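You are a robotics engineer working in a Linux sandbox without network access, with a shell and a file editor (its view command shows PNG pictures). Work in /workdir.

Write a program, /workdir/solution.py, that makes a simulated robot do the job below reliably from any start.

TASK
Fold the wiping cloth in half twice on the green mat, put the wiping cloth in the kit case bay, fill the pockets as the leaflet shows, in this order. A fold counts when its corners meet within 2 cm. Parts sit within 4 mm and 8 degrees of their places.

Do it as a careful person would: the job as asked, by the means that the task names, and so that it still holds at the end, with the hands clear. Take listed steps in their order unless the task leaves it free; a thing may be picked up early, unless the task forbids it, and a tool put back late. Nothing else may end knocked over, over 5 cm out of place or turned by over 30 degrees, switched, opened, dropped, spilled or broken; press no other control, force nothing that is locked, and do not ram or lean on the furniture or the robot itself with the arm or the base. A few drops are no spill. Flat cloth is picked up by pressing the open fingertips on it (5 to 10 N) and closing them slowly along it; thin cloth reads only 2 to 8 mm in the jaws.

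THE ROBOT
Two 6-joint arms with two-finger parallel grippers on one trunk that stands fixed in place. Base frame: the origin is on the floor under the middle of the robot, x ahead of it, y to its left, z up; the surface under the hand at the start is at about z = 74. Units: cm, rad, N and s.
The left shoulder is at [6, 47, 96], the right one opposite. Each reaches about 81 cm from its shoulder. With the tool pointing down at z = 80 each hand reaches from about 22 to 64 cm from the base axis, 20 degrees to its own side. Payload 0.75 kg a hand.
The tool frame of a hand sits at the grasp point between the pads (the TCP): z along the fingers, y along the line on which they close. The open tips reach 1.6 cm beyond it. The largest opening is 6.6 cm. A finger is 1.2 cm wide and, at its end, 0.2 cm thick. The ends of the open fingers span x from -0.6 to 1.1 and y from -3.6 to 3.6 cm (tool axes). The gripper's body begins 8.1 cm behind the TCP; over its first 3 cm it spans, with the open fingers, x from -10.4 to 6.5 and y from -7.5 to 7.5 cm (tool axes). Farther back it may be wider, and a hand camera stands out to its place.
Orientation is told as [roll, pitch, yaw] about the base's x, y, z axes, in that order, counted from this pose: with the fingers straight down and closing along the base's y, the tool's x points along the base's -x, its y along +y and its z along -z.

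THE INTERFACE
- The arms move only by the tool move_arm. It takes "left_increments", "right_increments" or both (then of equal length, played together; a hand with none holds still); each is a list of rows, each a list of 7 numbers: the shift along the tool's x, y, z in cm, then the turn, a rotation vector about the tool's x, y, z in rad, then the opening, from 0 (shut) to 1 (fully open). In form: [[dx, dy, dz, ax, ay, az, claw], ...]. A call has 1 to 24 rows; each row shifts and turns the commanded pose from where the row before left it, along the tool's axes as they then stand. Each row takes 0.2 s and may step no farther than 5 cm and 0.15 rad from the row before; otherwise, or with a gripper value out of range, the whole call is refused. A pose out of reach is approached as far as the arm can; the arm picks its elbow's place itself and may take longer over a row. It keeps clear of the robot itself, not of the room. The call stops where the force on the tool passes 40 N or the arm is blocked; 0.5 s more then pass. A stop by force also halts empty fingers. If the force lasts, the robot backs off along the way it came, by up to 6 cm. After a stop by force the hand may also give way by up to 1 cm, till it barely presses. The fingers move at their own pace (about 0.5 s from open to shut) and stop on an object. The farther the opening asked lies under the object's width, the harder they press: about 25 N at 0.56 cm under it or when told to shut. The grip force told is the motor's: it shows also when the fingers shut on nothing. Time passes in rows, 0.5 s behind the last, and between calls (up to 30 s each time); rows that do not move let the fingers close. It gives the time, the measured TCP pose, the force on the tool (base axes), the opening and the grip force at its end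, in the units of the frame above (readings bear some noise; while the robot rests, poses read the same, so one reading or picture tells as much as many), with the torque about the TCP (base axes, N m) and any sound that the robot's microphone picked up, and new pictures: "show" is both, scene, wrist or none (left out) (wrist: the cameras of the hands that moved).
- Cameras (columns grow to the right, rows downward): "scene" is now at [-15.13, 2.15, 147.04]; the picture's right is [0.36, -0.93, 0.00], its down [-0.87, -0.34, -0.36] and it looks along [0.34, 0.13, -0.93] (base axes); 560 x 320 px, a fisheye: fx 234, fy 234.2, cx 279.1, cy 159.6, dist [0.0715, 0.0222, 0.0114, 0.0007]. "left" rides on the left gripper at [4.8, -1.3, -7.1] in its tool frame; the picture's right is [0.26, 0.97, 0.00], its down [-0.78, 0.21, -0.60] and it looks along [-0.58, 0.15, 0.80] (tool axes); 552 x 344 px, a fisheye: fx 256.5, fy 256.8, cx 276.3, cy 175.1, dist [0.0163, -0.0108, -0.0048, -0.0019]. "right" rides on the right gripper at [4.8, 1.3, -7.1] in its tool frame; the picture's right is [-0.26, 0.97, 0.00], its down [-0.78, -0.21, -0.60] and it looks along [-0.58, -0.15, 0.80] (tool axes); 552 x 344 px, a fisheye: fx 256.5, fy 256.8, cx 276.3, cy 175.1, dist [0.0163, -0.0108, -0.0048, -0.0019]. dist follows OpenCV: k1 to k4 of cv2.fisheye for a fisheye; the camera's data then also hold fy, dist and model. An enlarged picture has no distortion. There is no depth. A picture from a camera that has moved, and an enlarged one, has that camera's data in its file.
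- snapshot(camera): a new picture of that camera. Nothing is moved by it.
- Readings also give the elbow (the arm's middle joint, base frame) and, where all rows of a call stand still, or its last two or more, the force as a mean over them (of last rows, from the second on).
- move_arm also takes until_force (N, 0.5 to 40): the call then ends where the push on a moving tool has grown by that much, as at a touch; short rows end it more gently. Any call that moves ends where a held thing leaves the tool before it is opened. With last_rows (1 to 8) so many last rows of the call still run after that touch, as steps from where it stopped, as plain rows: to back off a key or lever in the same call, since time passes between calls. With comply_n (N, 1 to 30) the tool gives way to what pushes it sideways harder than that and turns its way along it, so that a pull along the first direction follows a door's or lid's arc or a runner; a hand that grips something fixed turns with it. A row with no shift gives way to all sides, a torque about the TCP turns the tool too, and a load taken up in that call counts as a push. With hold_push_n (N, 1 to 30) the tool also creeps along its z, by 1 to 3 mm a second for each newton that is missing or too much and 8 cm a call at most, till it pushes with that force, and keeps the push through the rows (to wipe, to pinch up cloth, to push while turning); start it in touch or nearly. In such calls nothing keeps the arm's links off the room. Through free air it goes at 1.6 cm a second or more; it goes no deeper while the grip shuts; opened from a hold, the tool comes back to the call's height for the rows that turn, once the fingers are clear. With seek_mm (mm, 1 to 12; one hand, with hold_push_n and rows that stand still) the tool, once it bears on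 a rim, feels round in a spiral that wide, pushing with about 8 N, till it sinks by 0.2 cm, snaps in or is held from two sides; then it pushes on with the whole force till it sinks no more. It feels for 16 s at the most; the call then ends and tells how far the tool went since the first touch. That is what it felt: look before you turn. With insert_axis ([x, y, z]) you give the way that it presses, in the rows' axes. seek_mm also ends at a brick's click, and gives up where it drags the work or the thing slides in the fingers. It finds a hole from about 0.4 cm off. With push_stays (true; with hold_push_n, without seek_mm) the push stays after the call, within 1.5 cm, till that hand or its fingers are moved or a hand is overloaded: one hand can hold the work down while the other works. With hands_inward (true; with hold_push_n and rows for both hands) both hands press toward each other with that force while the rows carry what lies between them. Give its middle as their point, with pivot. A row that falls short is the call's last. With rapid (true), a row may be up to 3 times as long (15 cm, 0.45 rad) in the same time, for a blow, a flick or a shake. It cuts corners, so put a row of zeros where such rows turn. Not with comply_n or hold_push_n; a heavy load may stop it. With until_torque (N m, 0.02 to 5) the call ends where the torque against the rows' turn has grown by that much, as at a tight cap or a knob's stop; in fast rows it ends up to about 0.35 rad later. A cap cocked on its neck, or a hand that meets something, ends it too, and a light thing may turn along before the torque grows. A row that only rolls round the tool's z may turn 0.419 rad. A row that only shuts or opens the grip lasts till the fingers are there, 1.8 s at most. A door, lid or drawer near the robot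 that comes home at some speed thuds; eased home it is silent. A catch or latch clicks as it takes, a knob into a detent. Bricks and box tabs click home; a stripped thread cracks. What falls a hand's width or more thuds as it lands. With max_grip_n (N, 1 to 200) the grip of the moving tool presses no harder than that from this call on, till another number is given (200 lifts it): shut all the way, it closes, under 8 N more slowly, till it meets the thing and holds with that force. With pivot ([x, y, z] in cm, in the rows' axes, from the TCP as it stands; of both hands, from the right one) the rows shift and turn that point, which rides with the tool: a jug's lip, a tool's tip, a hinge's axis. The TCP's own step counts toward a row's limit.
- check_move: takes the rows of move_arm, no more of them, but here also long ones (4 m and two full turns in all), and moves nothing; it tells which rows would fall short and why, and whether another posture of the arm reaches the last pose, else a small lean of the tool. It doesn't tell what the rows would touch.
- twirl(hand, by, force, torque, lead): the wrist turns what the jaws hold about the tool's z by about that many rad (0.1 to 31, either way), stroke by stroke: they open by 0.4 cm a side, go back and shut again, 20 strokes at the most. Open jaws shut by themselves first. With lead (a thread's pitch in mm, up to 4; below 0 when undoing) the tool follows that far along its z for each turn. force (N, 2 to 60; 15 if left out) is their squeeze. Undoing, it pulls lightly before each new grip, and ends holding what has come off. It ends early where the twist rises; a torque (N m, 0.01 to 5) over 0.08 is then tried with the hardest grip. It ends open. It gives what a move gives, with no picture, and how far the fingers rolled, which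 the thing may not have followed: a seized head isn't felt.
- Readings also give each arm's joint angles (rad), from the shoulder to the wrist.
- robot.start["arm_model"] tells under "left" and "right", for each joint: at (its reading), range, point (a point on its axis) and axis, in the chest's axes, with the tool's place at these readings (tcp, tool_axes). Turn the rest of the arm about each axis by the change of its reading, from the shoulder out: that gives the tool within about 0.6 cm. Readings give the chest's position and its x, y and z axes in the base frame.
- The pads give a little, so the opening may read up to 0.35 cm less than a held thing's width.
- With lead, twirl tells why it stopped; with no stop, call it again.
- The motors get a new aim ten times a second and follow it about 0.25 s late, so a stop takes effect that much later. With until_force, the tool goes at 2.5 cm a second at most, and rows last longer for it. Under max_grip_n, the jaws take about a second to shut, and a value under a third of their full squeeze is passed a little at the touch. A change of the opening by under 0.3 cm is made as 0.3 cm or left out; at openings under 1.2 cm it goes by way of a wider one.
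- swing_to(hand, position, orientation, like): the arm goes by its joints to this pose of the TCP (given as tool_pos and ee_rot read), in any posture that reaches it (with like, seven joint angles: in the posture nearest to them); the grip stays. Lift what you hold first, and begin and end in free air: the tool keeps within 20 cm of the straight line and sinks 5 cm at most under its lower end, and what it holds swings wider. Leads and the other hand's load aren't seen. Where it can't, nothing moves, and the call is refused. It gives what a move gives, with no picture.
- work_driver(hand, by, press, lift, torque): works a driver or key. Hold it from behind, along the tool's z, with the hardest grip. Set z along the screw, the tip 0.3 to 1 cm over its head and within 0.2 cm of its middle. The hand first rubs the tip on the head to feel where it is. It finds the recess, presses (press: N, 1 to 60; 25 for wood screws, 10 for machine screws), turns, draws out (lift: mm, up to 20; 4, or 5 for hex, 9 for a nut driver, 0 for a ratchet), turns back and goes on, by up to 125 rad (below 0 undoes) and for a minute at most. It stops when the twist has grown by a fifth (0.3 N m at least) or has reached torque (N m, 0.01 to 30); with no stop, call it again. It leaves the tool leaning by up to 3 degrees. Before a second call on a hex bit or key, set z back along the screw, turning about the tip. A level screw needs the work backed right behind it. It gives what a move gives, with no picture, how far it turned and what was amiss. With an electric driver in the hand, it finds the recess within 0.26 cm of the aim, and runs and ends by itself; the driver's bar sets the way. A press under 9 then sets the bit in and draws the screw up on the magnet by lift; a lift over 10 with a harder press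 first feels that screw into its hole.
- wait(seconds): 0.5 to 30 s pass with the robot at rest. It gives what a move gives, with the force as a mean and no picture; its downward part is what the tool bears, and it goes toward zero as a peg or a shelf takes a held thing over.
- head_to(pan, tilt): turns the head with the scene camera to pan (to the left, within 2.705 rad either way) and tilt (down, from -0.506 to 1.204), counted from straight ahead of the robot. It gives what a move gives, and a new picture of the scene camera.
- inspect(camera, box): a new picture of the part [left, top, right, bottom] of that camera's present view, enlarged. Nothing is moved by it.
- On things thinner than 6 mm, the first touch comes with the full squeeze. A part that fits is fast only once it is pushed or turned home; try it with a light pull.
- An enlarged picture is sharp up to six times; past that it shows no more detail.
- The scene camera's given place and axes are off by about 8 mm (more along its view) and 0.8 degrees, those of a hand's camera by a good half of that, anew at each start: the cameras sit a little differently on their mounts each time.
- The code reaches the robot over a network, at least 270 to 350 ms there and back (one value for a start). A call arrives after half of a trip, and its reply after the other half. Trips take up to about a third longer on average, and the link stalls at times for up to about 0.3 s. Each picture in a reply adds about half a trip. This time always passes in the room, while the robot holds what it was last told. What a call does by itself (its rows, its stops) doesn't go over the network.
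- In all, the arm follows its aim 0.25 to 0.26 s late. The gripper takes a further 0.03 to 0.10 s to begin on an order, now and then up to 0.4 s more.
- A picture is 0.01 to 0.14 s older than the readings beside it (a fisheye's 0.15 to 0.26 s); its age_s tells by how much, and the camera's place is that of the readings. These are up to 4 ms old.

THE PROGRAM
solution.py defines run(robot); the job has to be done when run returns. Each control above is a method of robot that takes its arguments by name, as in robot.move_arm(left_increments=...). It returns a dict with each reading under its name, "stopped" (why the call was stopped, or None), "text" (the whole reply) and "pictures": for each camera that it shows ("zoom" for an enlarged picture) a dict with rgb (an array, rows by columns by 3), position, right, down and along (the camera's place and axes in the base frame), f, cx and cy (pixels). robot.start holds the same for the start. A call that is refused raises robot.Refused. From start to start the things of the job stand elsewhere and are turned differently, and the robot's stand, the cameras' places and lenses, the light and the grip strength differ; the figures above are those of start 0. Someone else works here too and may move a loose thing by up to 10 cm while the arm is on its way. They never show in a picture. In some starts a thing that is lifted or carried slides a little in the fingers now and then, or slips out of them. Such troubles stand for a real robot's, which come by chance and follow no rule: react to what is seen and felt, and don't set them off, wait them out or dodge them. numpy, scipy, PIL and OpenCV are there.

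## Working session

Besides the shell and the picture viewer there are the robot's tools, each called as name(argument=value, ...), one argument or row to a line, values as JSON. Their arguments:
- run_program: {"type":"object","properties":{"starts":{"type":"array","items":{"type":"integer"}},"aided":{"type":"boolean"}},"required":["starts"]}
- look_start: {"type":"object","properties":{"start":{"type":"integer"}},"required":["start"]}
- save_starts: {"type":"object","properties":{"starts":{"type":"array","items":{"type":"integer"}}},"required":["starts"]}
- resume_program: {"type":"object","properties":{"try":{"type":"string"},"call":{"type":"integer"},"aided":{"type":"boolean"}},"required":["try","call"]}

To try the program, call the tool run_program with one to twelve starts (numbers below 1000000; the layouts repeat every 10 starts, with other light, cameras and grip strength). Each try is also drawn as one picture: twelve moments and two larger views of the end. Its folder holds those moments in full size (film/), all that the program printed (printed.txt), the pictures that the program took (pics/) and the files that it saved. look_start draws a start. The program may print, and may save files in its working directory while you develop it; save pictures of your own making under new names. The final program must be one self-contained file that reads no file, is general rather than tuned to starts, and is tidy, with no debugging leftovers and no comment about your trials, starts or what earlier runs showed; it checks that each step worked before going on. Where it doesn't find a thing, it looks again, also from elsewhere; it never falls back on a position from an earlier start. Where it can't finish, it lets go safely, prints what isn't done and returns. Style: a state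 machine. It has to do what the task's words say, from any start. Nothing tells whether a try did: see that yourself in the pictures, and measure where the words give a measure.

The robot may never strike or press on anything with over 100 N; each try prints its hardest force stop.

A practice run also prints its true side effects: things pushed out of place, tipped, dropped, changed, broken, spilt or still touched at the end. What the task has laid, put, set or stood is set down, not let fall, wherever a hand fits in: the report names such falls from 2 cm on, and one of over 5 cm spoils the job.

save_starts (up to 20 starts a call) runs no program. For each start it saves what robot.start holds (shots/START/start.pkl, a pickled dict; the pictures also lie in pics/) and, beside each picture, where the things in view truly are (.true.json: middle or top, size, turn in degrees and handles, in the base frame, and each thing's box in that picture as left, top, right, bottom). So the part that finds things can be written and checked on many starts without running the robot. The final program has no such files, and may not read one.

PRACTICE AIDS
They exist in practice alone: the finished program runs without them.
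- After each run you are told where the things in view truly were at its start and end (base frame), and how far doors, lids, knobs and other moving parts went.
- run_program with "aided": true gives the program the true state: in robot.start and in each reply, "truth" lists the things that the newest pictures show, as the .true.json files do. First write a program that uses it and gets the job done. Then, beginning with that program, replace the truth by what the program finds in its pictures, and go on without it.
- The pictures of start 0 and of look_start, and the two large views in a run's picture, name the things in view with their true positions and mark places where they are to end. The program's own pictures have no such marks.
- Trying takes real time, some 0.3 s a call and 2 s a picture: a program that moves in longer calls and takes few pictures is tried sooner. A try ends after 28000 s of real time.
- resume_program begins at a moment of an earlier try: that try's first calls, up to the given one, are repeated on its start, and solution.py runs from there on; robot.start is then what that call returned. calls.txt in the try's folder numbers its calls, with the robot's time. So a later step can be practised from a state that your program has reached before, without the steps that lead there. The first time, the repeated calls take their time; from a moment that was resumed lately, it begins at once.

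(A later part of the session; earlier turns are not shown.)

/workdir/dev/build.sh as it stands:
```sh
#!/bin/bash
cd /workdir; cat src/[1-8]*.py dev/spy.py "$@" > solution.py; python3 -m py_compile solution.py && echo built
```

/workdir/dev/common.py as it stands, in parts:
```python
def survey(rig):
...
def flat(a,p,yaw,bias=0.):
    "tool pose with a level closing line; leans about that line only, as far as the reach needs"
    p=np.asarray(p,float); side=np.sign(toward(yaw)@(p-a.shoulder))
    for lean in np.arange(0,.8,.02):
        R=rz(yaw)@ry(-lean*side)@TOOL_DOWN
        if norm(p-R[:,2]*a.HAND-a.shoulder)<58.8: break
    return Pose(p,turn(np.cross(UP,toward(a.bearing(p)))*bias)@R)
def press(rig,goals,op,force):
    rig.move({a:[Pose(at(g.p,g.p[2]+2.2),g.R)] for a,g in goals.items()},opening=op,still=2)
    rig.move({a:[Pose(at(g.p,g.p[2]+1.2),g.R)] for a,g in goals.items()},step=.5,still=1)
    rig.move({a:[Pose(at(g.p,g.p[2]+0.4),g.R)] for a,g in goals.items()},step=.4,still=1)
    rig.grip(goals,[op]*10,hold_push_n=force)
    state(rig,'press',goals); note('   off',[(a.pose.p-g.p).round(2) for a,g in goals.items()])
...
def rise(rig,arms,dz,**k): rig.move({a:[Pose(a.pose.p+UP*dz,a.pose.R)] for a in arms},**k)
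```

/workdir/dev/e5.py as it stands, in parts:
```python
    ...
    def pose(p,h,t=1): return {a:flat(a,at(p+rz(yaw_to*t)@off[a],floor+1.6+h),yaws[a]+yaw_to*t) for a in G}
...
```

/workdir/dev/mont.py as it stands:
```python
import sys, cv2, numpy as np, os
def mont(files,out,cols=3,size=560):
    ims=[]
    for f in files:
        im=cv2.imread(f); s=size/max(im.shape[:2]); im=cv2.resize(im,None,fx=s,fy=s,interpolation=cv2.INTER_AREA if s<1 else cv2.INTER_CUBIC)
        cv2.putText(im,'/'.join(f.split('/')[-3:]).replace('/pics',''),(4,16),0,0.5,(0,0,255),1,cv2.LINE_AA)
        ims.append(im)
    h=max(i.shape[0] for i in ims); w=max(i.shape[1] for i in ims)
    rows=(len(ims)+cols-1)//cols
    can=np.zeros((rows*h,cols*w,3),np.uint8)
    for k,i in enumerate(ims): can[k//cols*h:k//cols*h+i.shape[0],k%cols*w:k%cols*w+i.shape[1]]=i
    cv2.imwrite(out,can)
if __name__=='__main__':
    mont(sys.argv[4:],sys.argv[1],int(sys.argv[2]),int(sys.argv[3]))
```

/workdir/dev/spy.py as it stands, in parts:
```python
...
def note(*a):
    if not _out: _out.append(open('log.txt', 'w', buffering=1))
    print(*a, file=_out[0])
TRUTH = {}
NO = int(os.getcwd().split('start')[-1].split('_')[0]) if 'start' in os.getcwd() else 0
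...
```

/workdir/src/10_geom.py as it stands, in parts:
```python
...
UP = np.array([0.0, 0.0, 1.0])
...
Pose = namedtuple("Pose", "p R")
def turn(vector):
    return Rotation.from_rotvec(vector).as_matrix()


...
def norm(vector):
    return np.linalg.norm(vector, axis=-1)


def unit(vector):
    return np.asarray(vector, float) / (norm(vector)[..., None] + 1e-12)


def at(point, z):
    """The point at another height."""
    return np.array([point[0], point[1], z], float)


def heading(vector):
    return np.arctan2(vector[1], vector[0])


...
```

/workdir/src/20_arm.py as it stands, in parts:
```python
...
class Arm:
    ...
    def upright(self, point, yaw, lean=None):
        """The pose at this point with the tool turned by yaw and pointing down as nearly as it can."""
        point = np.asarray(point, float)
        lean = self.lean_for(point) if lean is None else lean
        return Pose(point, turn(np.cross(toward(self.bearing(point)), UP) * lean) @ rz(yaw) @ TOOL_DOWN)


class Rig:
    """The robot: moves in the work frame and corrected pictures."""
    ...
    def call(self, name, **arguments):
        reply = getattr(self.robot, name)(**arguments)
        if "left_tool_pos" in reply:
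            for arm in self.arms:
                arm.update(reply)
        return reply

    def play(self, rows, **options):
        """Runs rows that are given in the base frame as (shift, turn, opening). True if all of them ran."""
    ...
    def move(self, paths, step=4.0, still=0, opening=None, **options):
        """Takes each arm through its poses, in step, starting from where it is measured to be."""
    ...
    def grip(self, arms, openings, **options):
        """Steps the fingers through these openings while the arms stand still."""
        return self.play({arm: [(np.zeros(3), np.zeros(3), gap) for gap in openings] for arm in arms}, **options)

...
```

```bash
cd /workdir; for s in 300 311 322 333 344 355 306 317 328; do echo == $s; grep -E "VAR|## .* fold|!!|LIFT|press|off" runs/008_start$s/log.txt | sed -E 's/^[0-9]+ LIFT (.) .*gap/  \1 gap/; s/^[0-9]+ press (.) .*tilt/  \1 tilt/' | tr '\n' ' ' | sed 's/##/\n##/g; s/VAR2/\nVAR2/; s/array//g'; echo; done; python3 dev/mont.py view/m.png 6 320 $(for s in 311 322 344 355 317 328; do ls runs/008_start$s/pics/*zoom.png | tail -6; done)
```

```text
== 300
VAR 2.7 7 0.008   l tilt [ 0.3 -0.2] F [0.2 0.4 9.8] Tx -0.11 gap 2.7 0.2   r tilt [-1.  12.6] F [-7.4 -7.1  9.4] Tx 0.09 gap 2.7 0.1    off [([ 0.3 , -0.11,  0.15]), ([0.2 , 0.26, 0.38])]    !! 30 move_arm stopped in row 4 (left hand): the held thing left the tool; the commanded pose is now the measured one []   l gap 0.0 21.2   r gap 0.08 0.1 
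== 311
VAR 3.3 7 0.008   l tilt [ 0.1 -0. ] F [-2.5  1.9  9.6] Tx 0.03 gap 3.3 0.1   r tilt [0.2 0.3] F [-0.7 -1.1 10.9] Tx -0.04 gap 3.3 0.0    off [([ 0.21, -0.42,  0.2 ]), ([0.05, 0.17, 0.25])]   l gap 0.32 5.3   r gap 0.25 4.7 
## 40 fold1 [[35.5, 16.0, 74.3], [37.8, -16.3, 74.3], [35.8, -16.8, 74.2], [35.7, 15.4, 74.1]] 0.54 75.9 [ 0.7  2.1 31.8 32.2 32.4 32.8] 
VAR2 6.6   r tilt [8.2 0.7] F [-3.1 -2.   9.3] Tx 0.28 gap 6.59 0.0    off [([0.14, 0.33, 0.3 ])]   r gap 0.36 3.2 
## 57 fold2 [[31.7, -1.8, 74.1], [35.9, -3.1, 74.1], [35.0, 0.1, 74.1], [33.9, 0.8, 74.1]] 0.26 77.6 [1.3 3.3 3.4 3.8 4.4 4.4] 
== 322
VAR 4.2 7 0.008   l tilt [ 0.4 -0.5] F [-3.1  1.2 10.9] Tx 0.13 gap 4.2 0.3   r tilt [0.1 0.4] F [-3.2 -2.6  9. ] Tx -0.07 gap 4.2 0.9    off [([ 0.42, -0.35,  0.02]), ([0.11, 0.26, 0.05])]   l gap 0.29 3.0   r gap 0.26 3.0 
## 40 fold1 [[36.5, 18.0, 74.3], [35.4, -14.4, 74.3], [36.1, -15.0, 74.2], [37.2, 17.3, 74.1]] 0.53 75.5 [ 0.9  1.  31.8 32.3 32.4 33. ] 
VAR2 4.5   r tilt [15.1 -0.3] F [-6.5 -8.8  8.4] Tx 0.11 gap 4.47 0.2    off [([0.26, 0.38, 0.18])]   r gap 0.22 25.3 
## 57 fold2 [[29.7, -0.1, 74.1], [41.0, -9.6, 74.1], [34.4, 1.3, 74.1], [32.6, 1.6, 74.6]] 0.23 78.3 [ 1.9  3.4  4.9 12.7 14.  14.8] 
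== 333
VAR 2.7 10 0   l tilt [ 0.4 -0.6] F [ 0.7 -1.1 11.4] Tx -0.02 gap 2.71 0.3   r tilt [0.  0.3] F [-4.2 -4.8 11.9] Tx -0.17 gap 2.71 0.1    off [([ 0.08, -0.22,  0.26]), ([0.09, 0.17, 0.63])]    !! 30 move_arm stopped in row 5 (right hand): the held thing left the tool; the commanded pose is now the measured one []   l gap 0.2 10.4   r gap 0.0 26.2 
== 344
VAR 3.3 10 0   l tilt [ 0.8 -0.5] F [-1.3  1.3 11.9] Tx 0.09 gap 3.29 0.1   r tilt [1.  0.9] F [-2.1 -2.1 11.2] Tx -0.21 gap 3.18 0.9    off [([ 0.08, -0.08, -0.05]), ([0.33, 0.33, 0.2 ])]   l gap 0.22 7.1   r gap 0.22 22.9 
## 40 fold1 [[36.5, 17.8, 74.1], [37.5, -13.5, 74.2], [35.4, -16.6, 74.1], [33.2, 15.5, 74.1]] 0.58 76.9 [ 3.7  4.  29.3 31.3 32.2 34.4] 
VAR2 6.6   r tilt [11.9  1.4] F [-6.9 -8.3 10.6] Tx 0.21 gap 6.59 0.1    off [([0.1 , 0.27, 0.15])]   r gap 0.18 23.4 
## 57 fold2 [[39.0, 2.3, 76.3], [36.8, -1.1, 74.6], [51.0, -5.7, 74.5], [39.1, 8.5, 74.2]] 0.25 79.1 [ 4.4  6.5  9.9 14.5 14.9 18.5] 
== 355
VAR 4.2 10 0.008   l tilt [ 0.6 -0.5] F [-5.3  3.9 10.5] Tx 0.17 gap 4.22 0.9   r tilt [0.2 0.5] F [-8.4 -6.4 10.1] Tx -0.04 gap 4.2 0.5    off [([ 0.4 , -0.33,  0.06]), ([0.28, 0.28, 0.21])]   l gap 0.13 28.6   r gap 0.21 28.8 
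## 40 fold1 [[39.4, 19.4, 74.1], [35.4, -12.8, 74.3], [36.3, -16.0, 74.1], [34.9, 16.3, 74.1]] 0.56 76.8 [ 3.3  5.5 29.1 32.3 32.4 35.5] 
VAR2 4.5   r tilt [16.3 -0.2] F [-6.7 -7.8 11.3] Tx 0.15 gap 4.54 0.6    off [([0.43, 0.49, 0.18])]   r gap 0.34 4.9 
## 57 fold2 [[26.9, -2.5, 74.2], [31.3, -3.8, 74.1], [28.9, -0.3, 74.1], [26.6, -4.1, 74.1]] 0.29 77.2 [1.6 3.  4.2 4.4 4.6 4.7] 
== 306
VAR 2.7 7 0.008   l tilt [-0.   0.2] F [ 0.7  0.1 10.1] Tx -0.12 gap 2.7 0.0   r tilt [0.1 0.3] F [-3.6 -3.7  9.7] Tx -0.05 gap 2.7 0.1    off [([ 0.04, -0.12, -0.02]), ([0.19, 0.09, 0.22])]    !! 29 move_arm stopped in row 3 (left hand): the held thing left the tool; the commanded pose is now the measured one []   l gap 0.0 25.8   r gap 0.0 25.5 
== 317
VAR 3.3 7 0.008   l tilt [-0.2 -0.1] F [-1.5 -0.5 11.5] Tx -0.10 gap 3.28 0.1   r tilt [0.1 0.2] F [-1.2 -2.2 10.5] Tx -0.06 gap 3.31 0.1    off [([ 0.05, -0.16,  0.01]), ([-0.04,  0.27,  0.14])]   l gap 0.2 28.1   r gap 0.23 28.4 
## 40 fold1 [[35.9, 17.9, 74.1], [35.4, -14.1, 74.1], [38.8, -14.4, 74.1], [38.6, 17.1, 74.1]] 0.52 76.2 [ 2.8  3.4 31.4 31.5 32.  32.4] 
VAR2 6.6   r tilt [18.3 -0.1] F [-5.8 -7.5  8.8] Tx -0.08 gap 6.59 0.0    off [([0.32, 0.4 , 0.17])]   r gap 0.31 27.6 
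## 57 fold2 [[33.0, 0.8, 74.1], [34.9, -2.1, 74.1], [36.6, 0.1, 74.1], [35.1, 0.3, 74.2]] 0.24 79.0 [1.5 2.2 2.4 2.8 3.5 3.7] 
== 328
VAR 4.2 7 0.008   l tilt [ 0.4 -0.5] F [-0.9  0.2 12.5] Tx 0.09 gap 4.2 0.0   r tilt [0.2 0.3] F [-1.4 -0.5 11.1] Tx -0.01 gap 4.2 0.3    off [([ 0.18, -0.44,  0.11]), ([0.16, 0.11, 0.22])]   l gap 0.25 32.7   r gap 0.3 4.9 
## 40 fold1 [[36.2, 17.4, 74.3], [37.4, -14.9, 74.3], [38.0, -15.7, 74.2], [36.6, 16.6, 74.1]] 0.53 76.2 [ 0.9  1.  31.5 32.3 32.3 33.1] 
VAR2 4.5   r tilt [14.8  0.5] F [-5.9 -7.6  9.1] Tx 0.07 gap 4.47 0.0    off [([0.21, 0.21, 0.19])]   r gap 0.28 7.7 
## 57 fold2 [[32.4, 2.4, 74.3], [31.7, 0.4, 74.2], [32.5, 1.4, 74.1], [34.3, 2.5, 74.8]] 0.25 76.6 [1.  1.3 2.  2.1 2.2 3.4] 
```

View /workdir/view/m.png

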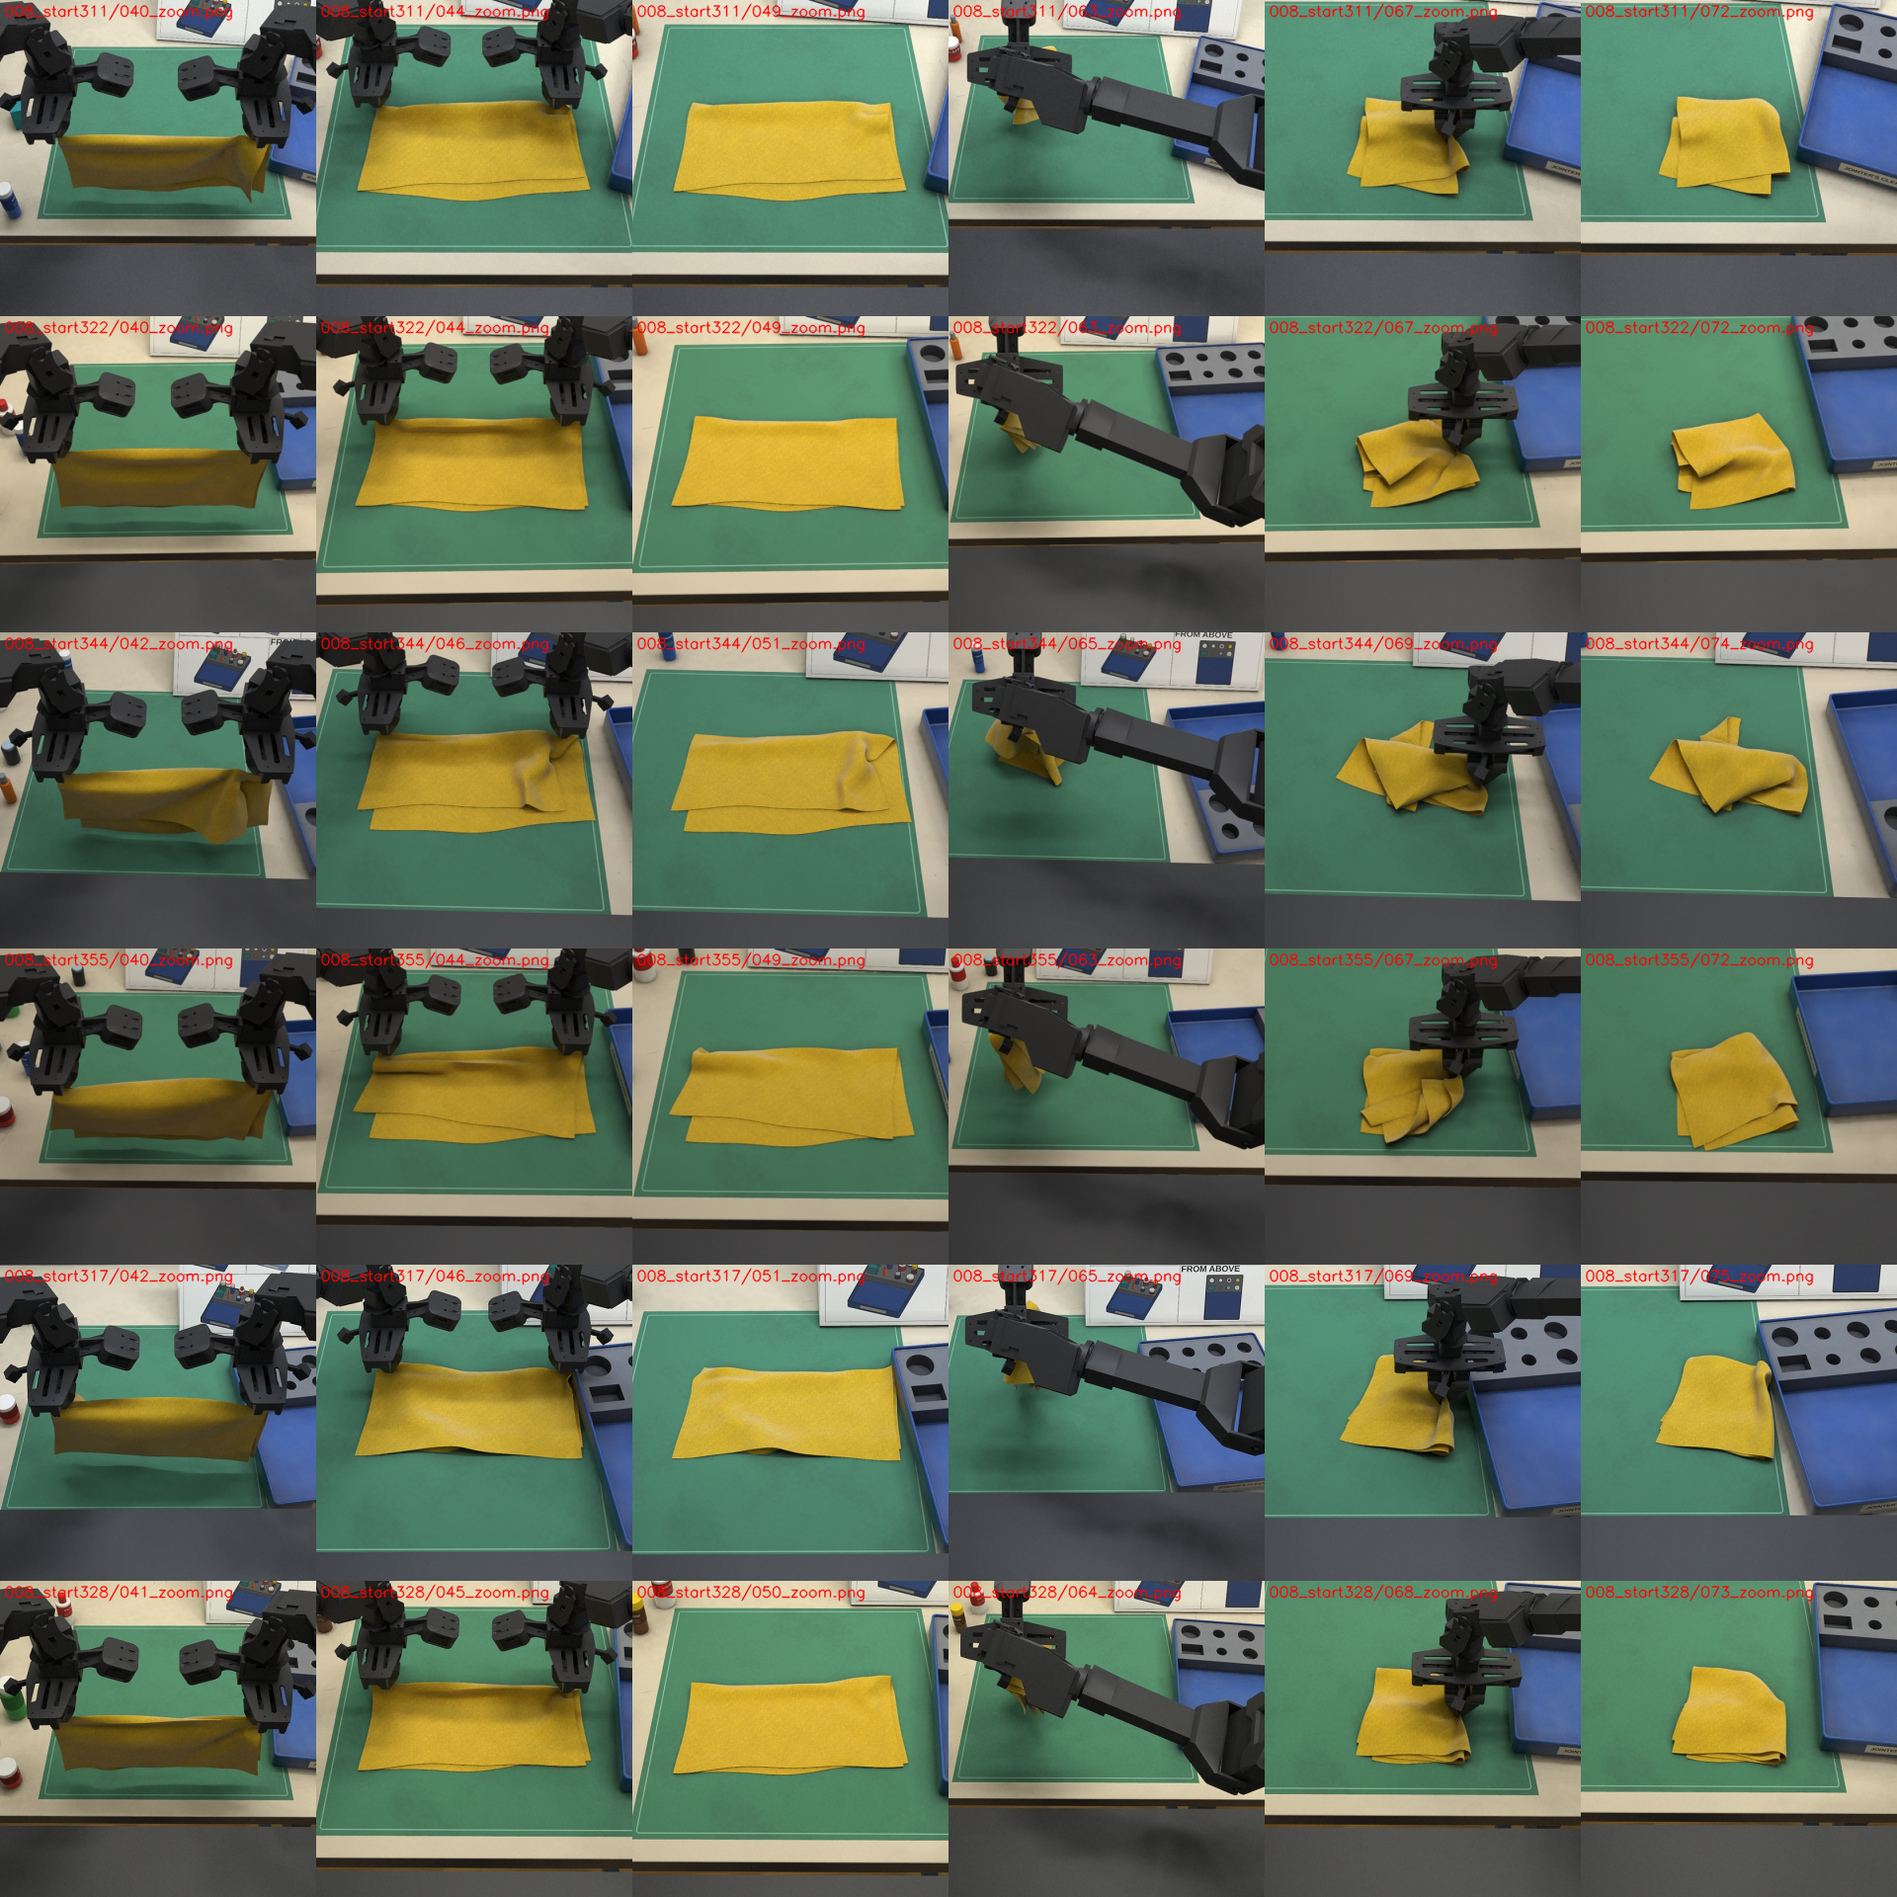

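```bash
cd /workdir; for s in 111 122 133 144 155; do grep -E "##" runs/007_start$s/log.txt | head -3 | cut -c1-170; done
cat > dev/e6.py <<'E'
def sides(rig,C):
    C=C.copy(); C[:,2]=75.8
    return {a:C[np.argmax(a.side*C[:,1]-C[:,0])] for a in rig.arms},{a:C[np.argmax(a.side*C[:,1]+C[:,0])] for a in rig.arms}
def corners(rig):
    rig.call('inspect',camera='scene',box=[220,100,340,220]); return np.array(TRUTH['wiping cloth']['own_corners'])
def main(robot):
    rig=Rig(robot); mat=survey(rig); L,R=rig.arms; rng=np.random.default_rng(NO); D=[]
    rig.move({a:[a.upright([38,22*a.side,92],-1.57*a.side)] for a in rig.arms})
    for k in range(14):
        near,far=sides(rig,corners(rig))
        M={a:(near[a]+far[a])/2 for a in rig.arms}; u=unit(M[L]-M[R]); d=np.cross(u,UP); yaw={a:heading(d)-1.571*a.side for a in rig.arms}
        slack={a:32.3-norm(near[a]-far[a]) for a in rig.arms}
        if max(slack.values())>.7:
            if min(n[0] for n in near.values())<24.5: break
            G={a:flat(a,near[a]+d*2.5-u*a.side*2.5,yaw[a]) for a in rig.arms}
            rig.move({a:[Pose(at(g.p,82),g.R),Pose(at(g.p,76.3),g.R)] for a,g in G.items()},opening=1.3,step=2.5)
            rig.grip(G,[1.3]*5,hold_push_n=4)
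            rig.play({a:[(-d*(max(slack[a],0)+.3)/8,np.zeros(3),1.3)]*8 for a in G},hold_push_n=4); rise(rig,G,6)
            near,far=sides(rig,corners(rig))
            M={a:(near[a]+far[a])/2 for a in rig.arms}; u=unit(M[L]-M[R]); d=np.cross(u,UP); yaw={a:heading(d)-1.571*a.side for a in rig.arms}
        op=rng.choice([3.7,4.3,5.2,6.6]); force=float(rng.choice([3,5,8])); step=rng.choice([.35,.7]); inset=rng.choice([1.5,2.5])
        P={}
        for a in rig.arms:
            g=flat(a,M[a]-u*a.side*inset,yaw[a],.008); P[a]=Pose(g.p,turn(u*rng.uniform(-.015,.015))@g.R)
        rig.move({a:[Pose(at(g.p,81),g.R)] for a,g in P.items()},opening=op)
        press(rig,P,op,force); pre={a:(a.pose,a.force,a.torque) for a in P}
        n=int((op-1.3)/step)
        ok=rig.grip(P,list(np.linspace(op,1.3,n+1)[1:])+[0,0,0],hold_push_n=force)
        if not ok: rig.grip(P,[0]*4,hold_push_n=force)
        n2,f2=sides(rig,corners(rig))
        for a in P:
            p=a.pose.p; e=dict(no=NO,k=k,arm=a.name,op=op,force=force,step=step,inset=inset,ok=ok,gap=a.gap,sq=a.squeeze,
              tilt=np.degrees(pre[a][0].R[:,2]@d),tilt2=np.degrees(a.pose.R[:,2]@d),T=pre[a][2]@u,F=pre[a][1][2],off=(pre[a][0].p-M[a])@d,drift=(p-pre[a][0].p)@d,z=pre[a][0].p[2],
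              slack=32.3-norm(near[a]-far[a]),dn=(n2[a]-near[a])@d,df=(far[a]-f2[a])@d,mis=(f2[a]-p)@d-(p-n2[a])@d)
            D.append(e); note({k:(round(float(v),2) if not isinstance(v,str) else v) for k,v in e.items()})
        pickle.dump(D,open('D.pkl','wb'))
        rig.grip(P,list(np.linspace(1.3,op,n+1))+[op],hold_push_n=force); rise(rig,P,6)
E
dev/build.sh dev/common.py dev/e6.py
```

```text
## 23 start [[30.6, 15.3, 74.1], [33.2, -16.9, 74.1], [65.5, -14.9, 74.1], [62.9, 17.3, 74.1]] 1.0 74.3 [32.3 32.3 32.4 32.4 45.3 46.2]
## 31 held [[32.5, 16.4, 74.1], [34.8, -15.9, 74.1], [66.6, -11.5, 74.1], [58.7, 19.9, 74.1]] 0.95 78.0 [26.4 32.1 32.4 32.4 43.  44.1]
## 35 let go [[32.3, 16.8, 74.1], [33.1, -15.5, 74.1], [65.1, -12.9, 74.1], [59.4, 18.9, 74.1]] 0.96 76.5 [27.2 32.1 32.3 32.3 43.3 44.2]
## 23 start [[28.0, 17.2, 74.1], [31.8, -14.9, 74.1], [63.9, -11.6, 74.1], [60.1, 20.4, 74.1]] 1.0 74.3 [32.2 32.3 32.3 32.3 45.2 46. ]
## 31 held [[31.3, 18.8, 74.1], [33.2, -13.5, 74.1], [60.4, -11.8, 74.1], [57.2, 20.2, 74.1]] 0.86 77.9 [25.9 27.3 32.2 32.4 41.4 42.2]
## 35 let go [[31.6, 18.6, 74.1], [33.0, -13.7, 74.1], [62.1, -11.5, 74.1], [57.4, 20.5, 74.1]] 0.9 76.3 [25.9 29.2 32.3 32.3 42.  42.9]
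## 23 start [[24.3, 23.9, 74.1], [22.4, -8.4, 74.1], [54.5, -10.9, 74.1], [56.5, 21.3, 74.1]] 1.0 74.3 [32.2 32.3 32.3 32.4 45.2 46.1]
## 30 held [[29.1, 24.8, 74.1], [25.8, -7.4, 74.1], [49.6, -10.5, 74.1], [51.4, 21.7, 74.1]] 0.76 79.9 [22.5 24.  32.3 32.4 38.8 40.8]
## 34 let go [[28.3, 24.7, 74.1], [23.5, -7.2, 74.1], [51.5, -10.4, 74.1], [50.3, 21.9, 74.1]] 0.82 76.1 [22.2 28.2 32.3 32.3 39.6 42.1]
## 23 start [[28.6, 19.7, 74.1], [33.4, -12.2, 74.1], [65.4, -8.0, 74.4], [60.6, 23.9, 74.1]] 1.0 74.4 [32.3 32.3 32.3 32.3 45.2 46.1]
## 31 held [[32.2, 21.9, 74.1], [34.3, -10.4, 74.1], [61.6, -8.6, 74.1], [57.5, 23.2, 74.1]] 0.86 78.0 [25.3 27.4 32.1 32.4 40.8 42.4]
## 35 let go [[30.4, 20.6, 74.1], [33.8, -11.4, 74.1], [60.0, -10.2, 74.1], [58.6, 22.0, 74.1]] 0.88 75.9 [26.2 28.2 32.2 32.2 41.6 42.7]
## 23 start [[34.1, 20.3, 74.1], [34.7, -12.0, 74.1], [67.0, -12.1, 74.1], [66.5, 20.2, 74.1]] 1.0 74.3 [32.3 32.3 32.3 32.4 45.3 46.2]
## 31 held [[35.1, 20.3, 74.1], [35.4, -12.1, 74.1], [63.0, -12.0, 74.1], [61.9, 20.1, 74.1]] 0.88 78.1 [26.8 27.6 32.1 32.4 41.7 42.7]
## 35 let go [[34.2, 20.3, 74.1], [34.3, -12.1, 74.1], [60.0, -12.8, 74.1], [59.9, 19.5, 74.1]] 0.83 75.7 [25.7 25.7 32.3 32.4 40.7 42. ]
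built
```

run_program(
  starts=[401,402,404,405,407,408,409,400],
  aided=true,
)

```text
start 401: the program ran to its end; ended at 480 s after 222 calls; force stops 0; side effects: none; picture: runs/009_start401/film.png
truly, at the start (base frame, cm): wiping cloth middle [48.6, -0.1, 74.1], its own corners [[30.6, 15.3, 74.1], [33.2, -16.9, 74.1], [65.5, -14.9, 74.1], [62.9, 17.3, 74.1]], 100% lying open; green mat top [48.5, 0.0, 74.0], turned -90.0 degrees; kit case bay top [41.4, -34.6, 74.4], turned -110.0 degrees; kit case middle [46.9, -36.6, 76.0], turned -110.0 degrees; air duster can middle [58.2, 45.7, 78.8], turned 67.0 degrees; swab tube middle [27.6, 26.1, 78.2], turned 11.0 degrees; solvent bottle middle [38.5, 38.1, 78.2], turned -166.0 degrees; grease stick middle [49.1, 36.4, 77.7], turned -159.0 degrees; wipes box middle [48.0, 29.0, 76.9], turned 17.0 degrees; ferrule cleaner middle [68.4, 27.1, 78.0], turned -70.0 degrees; eye loupe middle [55.3, 38.1, 76.5], turned -148.0 degrees; dust cap pot middle [63.0, 27.1, 76.5], turned -57.0 degrees
truly, at the end (base frame, cm): wiping cloth middle [42.1, -0.3, 74.1], its own corners [[29.2, 18.6, 74.2], [23.8, -13.2, 74.1], [54.5, -18.0, 74.1], [59.2, 13.8, 74.1]], 100% lying open; green mat top [48.5, 0.0, 74.0], turned -90.0 degrees; kit case bay top [41.4, -34.6, 74.4], turned -110.0 degrees; kit case middle [46.9, -36.6, 76.0], turned -110.0 degrees; air duster can middle [58.2, 45.7, 78.8], turned 67.0 degrees; swab tube middle [27.6, 26.1, 78.2], turned 11.0 degrees; solvent bottle middle [38.5, 38.1, 78.2], turned -166.0 degrees; grease stick middle [49.1, 36.4, 77.7], turned -159.0 degrees; wipes box middle [48.0, 29.0, 76.9], turned 17.0 degrees; ferrule cleaner middle [68.4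, 27.1, 78.0], turned -70.0 degrees; eye loupe middle [55.3, 38.1, 76.5], turned -148.0 degrees; dust cap pot middle [63.0, 27.1, 76.5], turned -57.0 degrees; leaflet middle [80.2, -20.1, 87.3], turned -96.0 degrees; black coax jumper middle [34.1, -59.0, 74.3]

start 402: the program ran to its end; ended at 470 s after 222 calls; force stops 0; side effects: none; picture: runs/009_start402/film.png
truly, at the start (base frame, cm): wiping cloth middle [46.5, 2.5, 74.1], its own corners [[28.0, 17.2, 74.1], [31.8, -14.9, 74.1], [63.9, -11.7, 74.1], [60.1, 20.4, 74.1]], 100% lying open; green mat top [48.5, 0.0, 74.0], turned -90.0 degrees; kit case bay top [45.9, -32.8, 74.4], turned -87.0 degrees; kit case middle [51.8, -32.4, 76.0], turned -87.0 degrees; air duster can middle [33.8, 42.9, 78.8], turned 108.0 degrees; swab tube middle [44.9, 26.8, 78.2], turned 20.0 degrees; solvent bottle middle [50.8, 31.5, 78.2], turned 27.0 degrees; grease stick middle [67.7, 42.3, 77.7], turned 81.0 degrees; wipes box middle [47.7, 41.3, 76.9], turned -134.0 degrees; ferrule cleaner middle [68.7, 27.5, 78.0], turned 110.0 degrees; eye loupe middle [54.2, 44.1, 76.5], turned -32.0 degrees; dust cap pot middle [31.2, 31.9, 76.5], turned -146.0 degrees
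truly, at the end (base frame, cm): wiping cloth middle [42.9, 2.1, 74.2], its own corners [[27.3, 18.5, 74.2], [27.4, -13.5, 74.1], [58.7, -13.1, 74.1], [56.1, 19.0, 74.1]], 98% lying open; green mat top [48.5, 0.0, 74.0], turned -90.0 degrees; kit case bay top [45.9, -32.8, 74.4], turned -87.0 degrees; kit case middle [51.8, -32.4, 76.0], turned -87.0 degrees; air duster can middle [33.8, 42.9, 78.8], turned 108.0 degrees; swab tube middle [44.9, 26.8, 78.2], turned 20.0 degrees; solvent bottle middle [50.8, 31.5, 78.2], turned 27.0 degrees; grease stick middle [67.7, 42.3, 77.7], turned 81.0 degrees; wipes box middle [47.7, 41.3, 76.9], turned -134.0 degrees; ferrule cleaner middle [68.7, 27.5, 78.0], turned 110.0 degrees; eye loupe middle [54.2, 44.1, 76.5], turned -32.0 degrees; dust cap pot middle [31.2, 31.9, 76.5], turned -146.0 degrees; leaflet middle [81.1, -18.3, 87.3], turned -93.0 degrees

start 404: the program ran to its end; ended at 497 s after 227 calls; force stops 0; side effects: none; picture: runs/009_start404/film.png
truly, at the start (base frame, cm): wiping cloth middle [47.5, 5.6, 74.1], its own corners [[28.6, 19.7, 74.1], [33.4, -12.2, 74.1], [65.4, -8.0, 74.4], [60.6, 23.9, 74.1]], 100% lying open; green mat top [43.5, 5.0, 74.0], turned -90.0 degrees; kit case bay top [45.4, -33.8, 74.4], turned 98.0 degrees; kit case middle [39.5, -34.6, 76.0], turned 98.0 degrees; air duster can middle [30.9, 41.7, 78.8], turned 116.0 degrees; swab tube middle [68.8, 23.4, 78.2], turned -51.0 degrees; solvent bottle middle [59.4, 37.6, 78.2], turned 132.0 degrees; grease stick middle [23.5, 36.2, 77.7], turned 58.0 degrees; wipes box middle [29.0, 33.7, 76.9], turned -107.0 degrees; ferrule cleaner middle [35.6, 28.7, 78.0], turned -95.0 degrees; eye loupe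 middle [44.8, 30.7, 76.5], turned 34.0 degrees; dust cap pot middle [52.9, 41.4, 76.5], turned 78.0 degrees; leaflet middle [73.6, -22.4, 87.3], turned -92.0 degrees
truly, at the end (base frame, cm): wiping cloth middle [41.6, 3.5, 74.2], its own corners [[28.9, 21.8, 74.2], [25.0, -9.9, 75.0], [54.5, -13.4, 74.1], [57.2, 18.4, 74.1]], 94% lying open; green mat top [43.5, 5.0, 74.0], turned -90.0 degrees; kit case bay top [45.4, -33.8, 74.4], turned 98.0 degrees; kit case middle [39.5, -34.6, 76.0], turned 98.0 degrees; air duster can middle [30.9, 41.7, 78.8], turned 116.0 degrees; swab tube middle [68.8, 23.4, 78.2], turned -51.0 degrees; solvent bottle middle [59.4, 37.6, 78.2], turned 132.0 degrees; grease stick middle [23.5, 36.2, 77.7], turned 58.0 degrees; wipes box middle [29.0, 33.7, 76.9], turned -107.0 degrees; ferrule cleaner middle [35.6, 28.7, 78.0], turned -95.0 degrees; eye loupe middle [44.8, 30.7, 76.5], turned 34.0 degrees; dust cap pot middle [52.9, 41.4, 76.5], turned 78.0 degrees; leaflet middle [73.0, -22.5, 87.3], turned -91.0 degrees; black coax plug middle [37.7, -51.6, 74.7], turned 86.0 degrees

start 405: the program ran to its end; ended at 513 s after 227 calls; force stops 0; side effects: none; picture: runs/009_start405/film.png
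truly, at the start (base frame, cm): wiping cloth middle [51.0, 3.8, 74.1], its own corners [[34.1, 20.3, 74.1], [34.7, -12.0, 74.1], [67.0, -12.1, 74.1], [66.5, 20.2, 74.1]], 100% lying open; green mat top [48.5, 0.0, 74.0], turned -90.0 degrees; kit case bay top [45.5, -30.7, 74.4], turned -175.0 degrees; kit case middle [46.0, -36.6, 76.0], turned -175.0 degrees; air duster can middle [63.5, 35.5, 78.8], turned 47.0 degrees; swab tube middle [46.2, 27.2, 78.2], turned -122.0 degrees; solvent bottle middle [68.9, 28.1, 78.2], turned 156.0 degrees; grease stick middle [70.5, 36.6, 77.7], turned -84.0 degrees; wipes box middle [50.7, 36.4, 76.9], turned 174.0 degrees; ferrule cleaner middle [32.8, 40.3, 78.0], turned -67.0 degrees; eye loupe middle [73.7, 21.3, 76.5], turned -116.0 degrees; dust cap pot middle [35.2, 29.7, 76.5], turned 148.0 degrees
truly, at the end (base frame, cm): wiping cloth middle [45.7, 3.8, 74.2], its own corners [[31.6, 21.3, 74.1], [30.1, -11.0, 74.1], [59.4, -12.6, 74.1], [59.8, 19.6, 74.1]], 94% lying open; green mat top [48.5, 0.0, 74.0], turned -90.0 degrees; kit case bay top [45.5, -30.7, 74.4], turned -175.0 degrees; kit case middle [46.0, -36.6, 76.0], turned -175.0 degrees; air duster can middle [63.5, 35.5, 78.8], turned 47.0 degrees; swab tube middle [46.2, 27.2, 78.2], turned -122.0 degrees; solvent bottle middle [68.9, 28.1, 78.2], turned 156.0 degrees; grease stick middle [70.5, 36.6, 77.7], turned -84.0 degrees; wipes box middle [50.7, 36.4, 76.9], turned 174.0 degrees; ferrule cleaner middle [32.8, 40.3, 78.0], turned -67.0 degrees; eye loupe middle [73.7, 21.3, 76.5], turned -116.0 degrees; dust cap pot middle [35.2, 29.7, 76.5], turned 148.0 degrees; leaflet middle [80.3, -11.3, 87.3], turned -92.0 degrees

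start 407: the program ran to its end; ended at 323 s after 153 calls; force stops 0; side effects: none; picture: runs/009_start407/film.png
truly, at the start (base frame, cm): wiping cloth middle [43.6, 4.9, 74.1], its own corners [[25.6, 20.4, 74.1], [28.3, -11.9, 74.1], [60.5, -9.9, 74.1], [57.9, 22.3, 74.1]], 100% lying open; green mat top [43.5, 5.0, 74.0], turned -90.0 degrees; kit case bay top [32.6, -28.8, 74.4], turned -83.0 degrees; kit case middle [38.5, -28.1, 76.0], turned -83.0 degrees; air duster can middle [67.7, 31.7, 78.8], turned 178.0 degrees; swab tube middle [55.0, 39.2, 78.2], turned 94.0 degrees; solvent bottle middle [62.0, 41.6, 78.2], turned -97.0 degrees; grease stick middle [45.6, 43.5, 77.7], turned -135.0 degrees; wipes box middle [23.9, 32.2, 76.9], turned 119.0 degrees; ferrule cleaner middle [22.7, 38.9, 78.0], turned 66.0 degrees; eye loupe middle [36.2, 40.8, 76.5], turned 111.0 degrees; dust cap pot middle [40.3, 29.4, 76.5], turned 153.0 degrees; leaflet middle [71.1, -24.3, 87.3], turned -90.0 degrees
truly, at the end (base frame, cm): wiping cloth middle [41.1, 3.7, 74.1], its own corners [[24.2, 19.3, 74.1], [26.2, -12.8, 74.1], [57.8, -10.8, 74.1], [54.1, 21.2, 74.1]], 100% lying open; green mat top [43.5, 5.0, 74.0], turned -90.0 degrees; kit case bay top [32.6, -28.8, 74.4], turned -83.0 degrees; kit case middle [38.5, -28.1, 76.0], turned -83.0 degrees; air duster can middle [67.7, 31.7, 78.8], turned 178.0 degrees; swab tube middle [55.0, 39.2, 78.2], turned 94.0 degrees; solvent bottle middle [62.0, 41.6, 78.2], turned -97.0 degrees; grease stick middle [45.6, 43.5, 77.7], turned -135.0 degrees; wipes box middle [23.9, 32.2, 76.9], turned 119.0 degrees; ferrule cleaner middle [22.7, 38.9, 78.0], turned 66.0 degrees; eye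 loupe middle [36.2, 40.8, 76.5], turned 111.0 degrees; dust cap pot middle [40.3, 29.4, 76.5], turned 153.0 degrees; leaflet middle [71.1, -24.3, 87.3], turned -90.0 degrees; black coax plug middle [37.7, -51.6, 74.7], turned 86.0 degrees

start 408: the program ran to its end; ended at 497 s after 227 calls; force stops 0; side effects: none; picture: runs/009_start408/film.png
truly, at the start (base frame, cm): wiping cloth middle [48.6, -0.1, 74.1], its own corners [[30.6, 15.3, 74.1], [33.2, -16.9, 74.1], [65.5, -14.9, 74.1], [62.9, 17.3, 74.1]], 100% lying open; green mat top [48.5, 0.0, 74.0], turned -90.0 degrees; kit case bay top [41.8, -32.9, 74.4], turned -96.0 degrees; kit case middle [47.6, -33.5, 76.0], turned -96.0 degrees; air duster can middle [44.8, 29.6, 78.8], turned 157.0 degrees; swab tube middle [57.2, 37.9, 78.2], turned 38.0 degrees; solvent bottle middle [71.9, 23.8, 78.2], turned -29.0 degrees; grease stick middle [65.0, 27.0, 77.7], turned -102.0 degrees; wipes box middle [45.1, 46.9, 76.9], turned 16.0 degrees; ferrule cleaner middle [29.2, 33.0, 78.0], turned -178.0 degrees; eye loupe middle [36.5, 38.9, 76.5], turned -155.0 degrees; dust cap pot middle [30.0, 27.2, 76.5], turned 41.0 degrees
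truly, at the end (base frame, cm): wiping cloth middle [42.6, -1.0, 74.3], its own corners [[27.8, 15.7, 74.1], [27.9, -16.5, 74.1], [54.9, -17.3, 74.1], [57.1, 14.9, 74.1]], 91% lying open; green mat top [48.5, 0.0, 74.0], turned -90.0 degrees; kit case bay top [41.8, -32.9, 74.4], turned -96.0 degrees; kit case middle [47.6, -33.5, 76.0], turned -96.0 degrees; air duster can middle [44.8, 29.6, 78.8], turned 157.0 degrees; swab tube middle [57.2, 37.9, 78.2], turned 38.0 degrees; solvent bottle middle [71.9, 23.8, 78.2], turned -29.0 degrees; grease stick middle [65.0, 27.0, 77.7], turned -102.0 degrees; wipes box middle [45.1, 46.9, 76.9], turned 16.0 degrees; ferrule cleaner middle [29.2, 33.0, 78.0], turned -178.0 degrees; eye loupe middle [36.5, 38.9, 76.5], turned -155.0 degrees; dust cap pot middle [30.0, 27.2, 76.5], turned 41.0 degrees; leaflet middle [80.4, -30.6, 87.3], turned -90.0 degrees; black coax jumper middle [34.1, -59.0, 74.3]; black coax plug middle [42.7, -61.4, 74.7], turned 85.0 degrees

start 409: the program ran to its end; ended at 271 s after 138 calls; force stops 0; side effects: none; picture: runs/009_start409/film.png
truly, at the start (base frame, cm): wiping cloth middle [44.6, -0.9, 74.1], its own corners [[30.2, 17.8, 74.1], [26.3, -14.3, 74.1], [58.3, -18.8, 74.1], [62.2, 13.3, 74.1]], 100% lying open; green mat top [48.5, 0.0, 74.0], turned -90.0 degrees; kit case bay top [42.6, -38.0, 74.4], turned -76.0 degrees; kit case middle [48.4, -36.5, 76.0], turned -76.0 degrees; air duster can middle [40.0, 27.9, 78.8], turned 179.0 degrees; swab tube middle [34.0, 39.7, 78.2], turned -139.0 degrees; solvent bottle middle [31.2, 33.3, 78.2], turned 16.0 degrees; grease stick middle [50.8, 37.9, 77.7], turned -91.0 degrees; wipes box middle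 [58.6, 46.1, 76.9], turned -178.0 degrees; ferrule cleaner middle [54.2, 30.2, 78.0], turned -49.0 degrees; eye loupe middle [75.5, 21.2, 76.5], turned -29.0 degrees; dust cap pot middle [40.5, 35.8, 76.5], turned -48.0 degrees
truly, at the end (base frame, cm): wiping cloth middle [41.6, -0.6, 74.3], its own corners [[32.4, 18.7, 74.2], [23.7, -12.4, 74.1], [53.9, -18.7, 74.1], [57.0, 13.5, 74.1]], 91% lying open; green mat top [48.5, 0.0, 74.0], turned -90.0 degrees; kit case bay top [42.6, -38.0, 74.4], turned -76.0 degrees; kit case middle [48.4, -36.5, 76.0], turned -76.0 degrees; air duster can middle [40.0, 27.9, 78.8], turned 179.0 degrees; swab tube middle [34.0, 39.7, 78.2], turned -139.0 degrees; solvent bottle middle [31.2, 33.3, 78.2], turned 16.0 degrees; grease stick middle [50.8, 37.9, 77.7], turned -91.0 degrees; wipes box middle [58.6, 46.1, 76.9], turned -178.0 degrees; ferrule cleaner middle [54.2, 30.2, 78.0], turned -49.0 degrees; eye loupe middle [75.5, 21.2, 76.5], turned -29.0 degrees; dust cap pot middle [40.5, 35.8, 76.5], turned -48.0 degrees; leaflet middle [80.7, -20.4, 87.3], turned -90.0 degrees; black coax jumper middle [34.1, -59.0, 74.3]

start 400: the program ran to its end; ended at 466 s after 198 calls; force stops 2, the hardest at 44 N; side effects: kit cloth is still touched; picture: runs/009_start400/film.png
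truly, at the start (base frame, cm): wiping cloth middle [48.6, 9.9, 74.1], its own corners [[30.6, 25.4, 74.1], [33.3, -6.9, 74.1], [65.5, -4.9, 74.1], [62.9, 27.3, 74.1]], 100% lying open; green mat top [48.5, 10.0, 74.0], turned -90.0 degrees; kit case bay top [52.5, -25.7, 74.4], turned 86.0 degrees; kit case middle [46.6, -25.3, 76.0], turned 86.0 degrees; air duster can middle [72.6, 31.2, 78.8], turned -16.0 degrees; swab tube middle [32.3, 37.9, 78.2], turned -21.0 degrees; solvent bottle middle [58.7, 54.8, 78.2], turned -72.0 degrees; grease stick middle [49.1, 57.6, 77.7], turned 135.0 degrees; wipes box middle [37.7, 56.0, 76.9], turned -66.0 degrees; ferrule cleaner middle [59.5, 42.1, 78.0], turned 2.0 degrees; eye loupe middle [31.7, 58.3, 76.5], turned 137.0 degrees; dust cap pot middle [51.2, 33.6, 76.5], turned 147.0 degrees; leaflet middle [77.6, -9.1, 87.3], turned -85.0 degrees
truly, at the end (base frame, cm): wiping cloth middle [31.3, 8.2, 75.0], its own corners [[21.5, 8.6, 73.5], [31.9, -6.3, 74.1], [48.3, 11.1, 74.1], [33.3, 11.8, 74.3]], 45% lying open; green mat top [48.5, 10.0, 74.0], turned -90.0 degrees; kit case bay top [51.9, -26.3, 74.4], turned 89.0 degrees; kit case middle [46.0, -26.2, 76.0], turned 89.0 degrees; air duster can middle [72.6, 31.2, 78.8], turned -16.0 degrees; swab tube middle [32.3, 37.9, 78.2], turned -21.0 degrees; grease stick middle [49.1, 57.6, 77.7], turned 135.0 degrees; wipes box middle [37.7, 56.0, 76.9], turned -66.0 degrees; ferrule cleaner middle [59.5, 42.1, 78.0], turned 2.0 degrees; eye loupe middle [31.7, 58.3, 76.5], turned 137.0 degrees; dust cap pot middle [51.2, 33.6, 76.5], turned 147.0 degrees; leaflet middle [77.6, -9.1, 87.3], turned -85.0 degrees
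```

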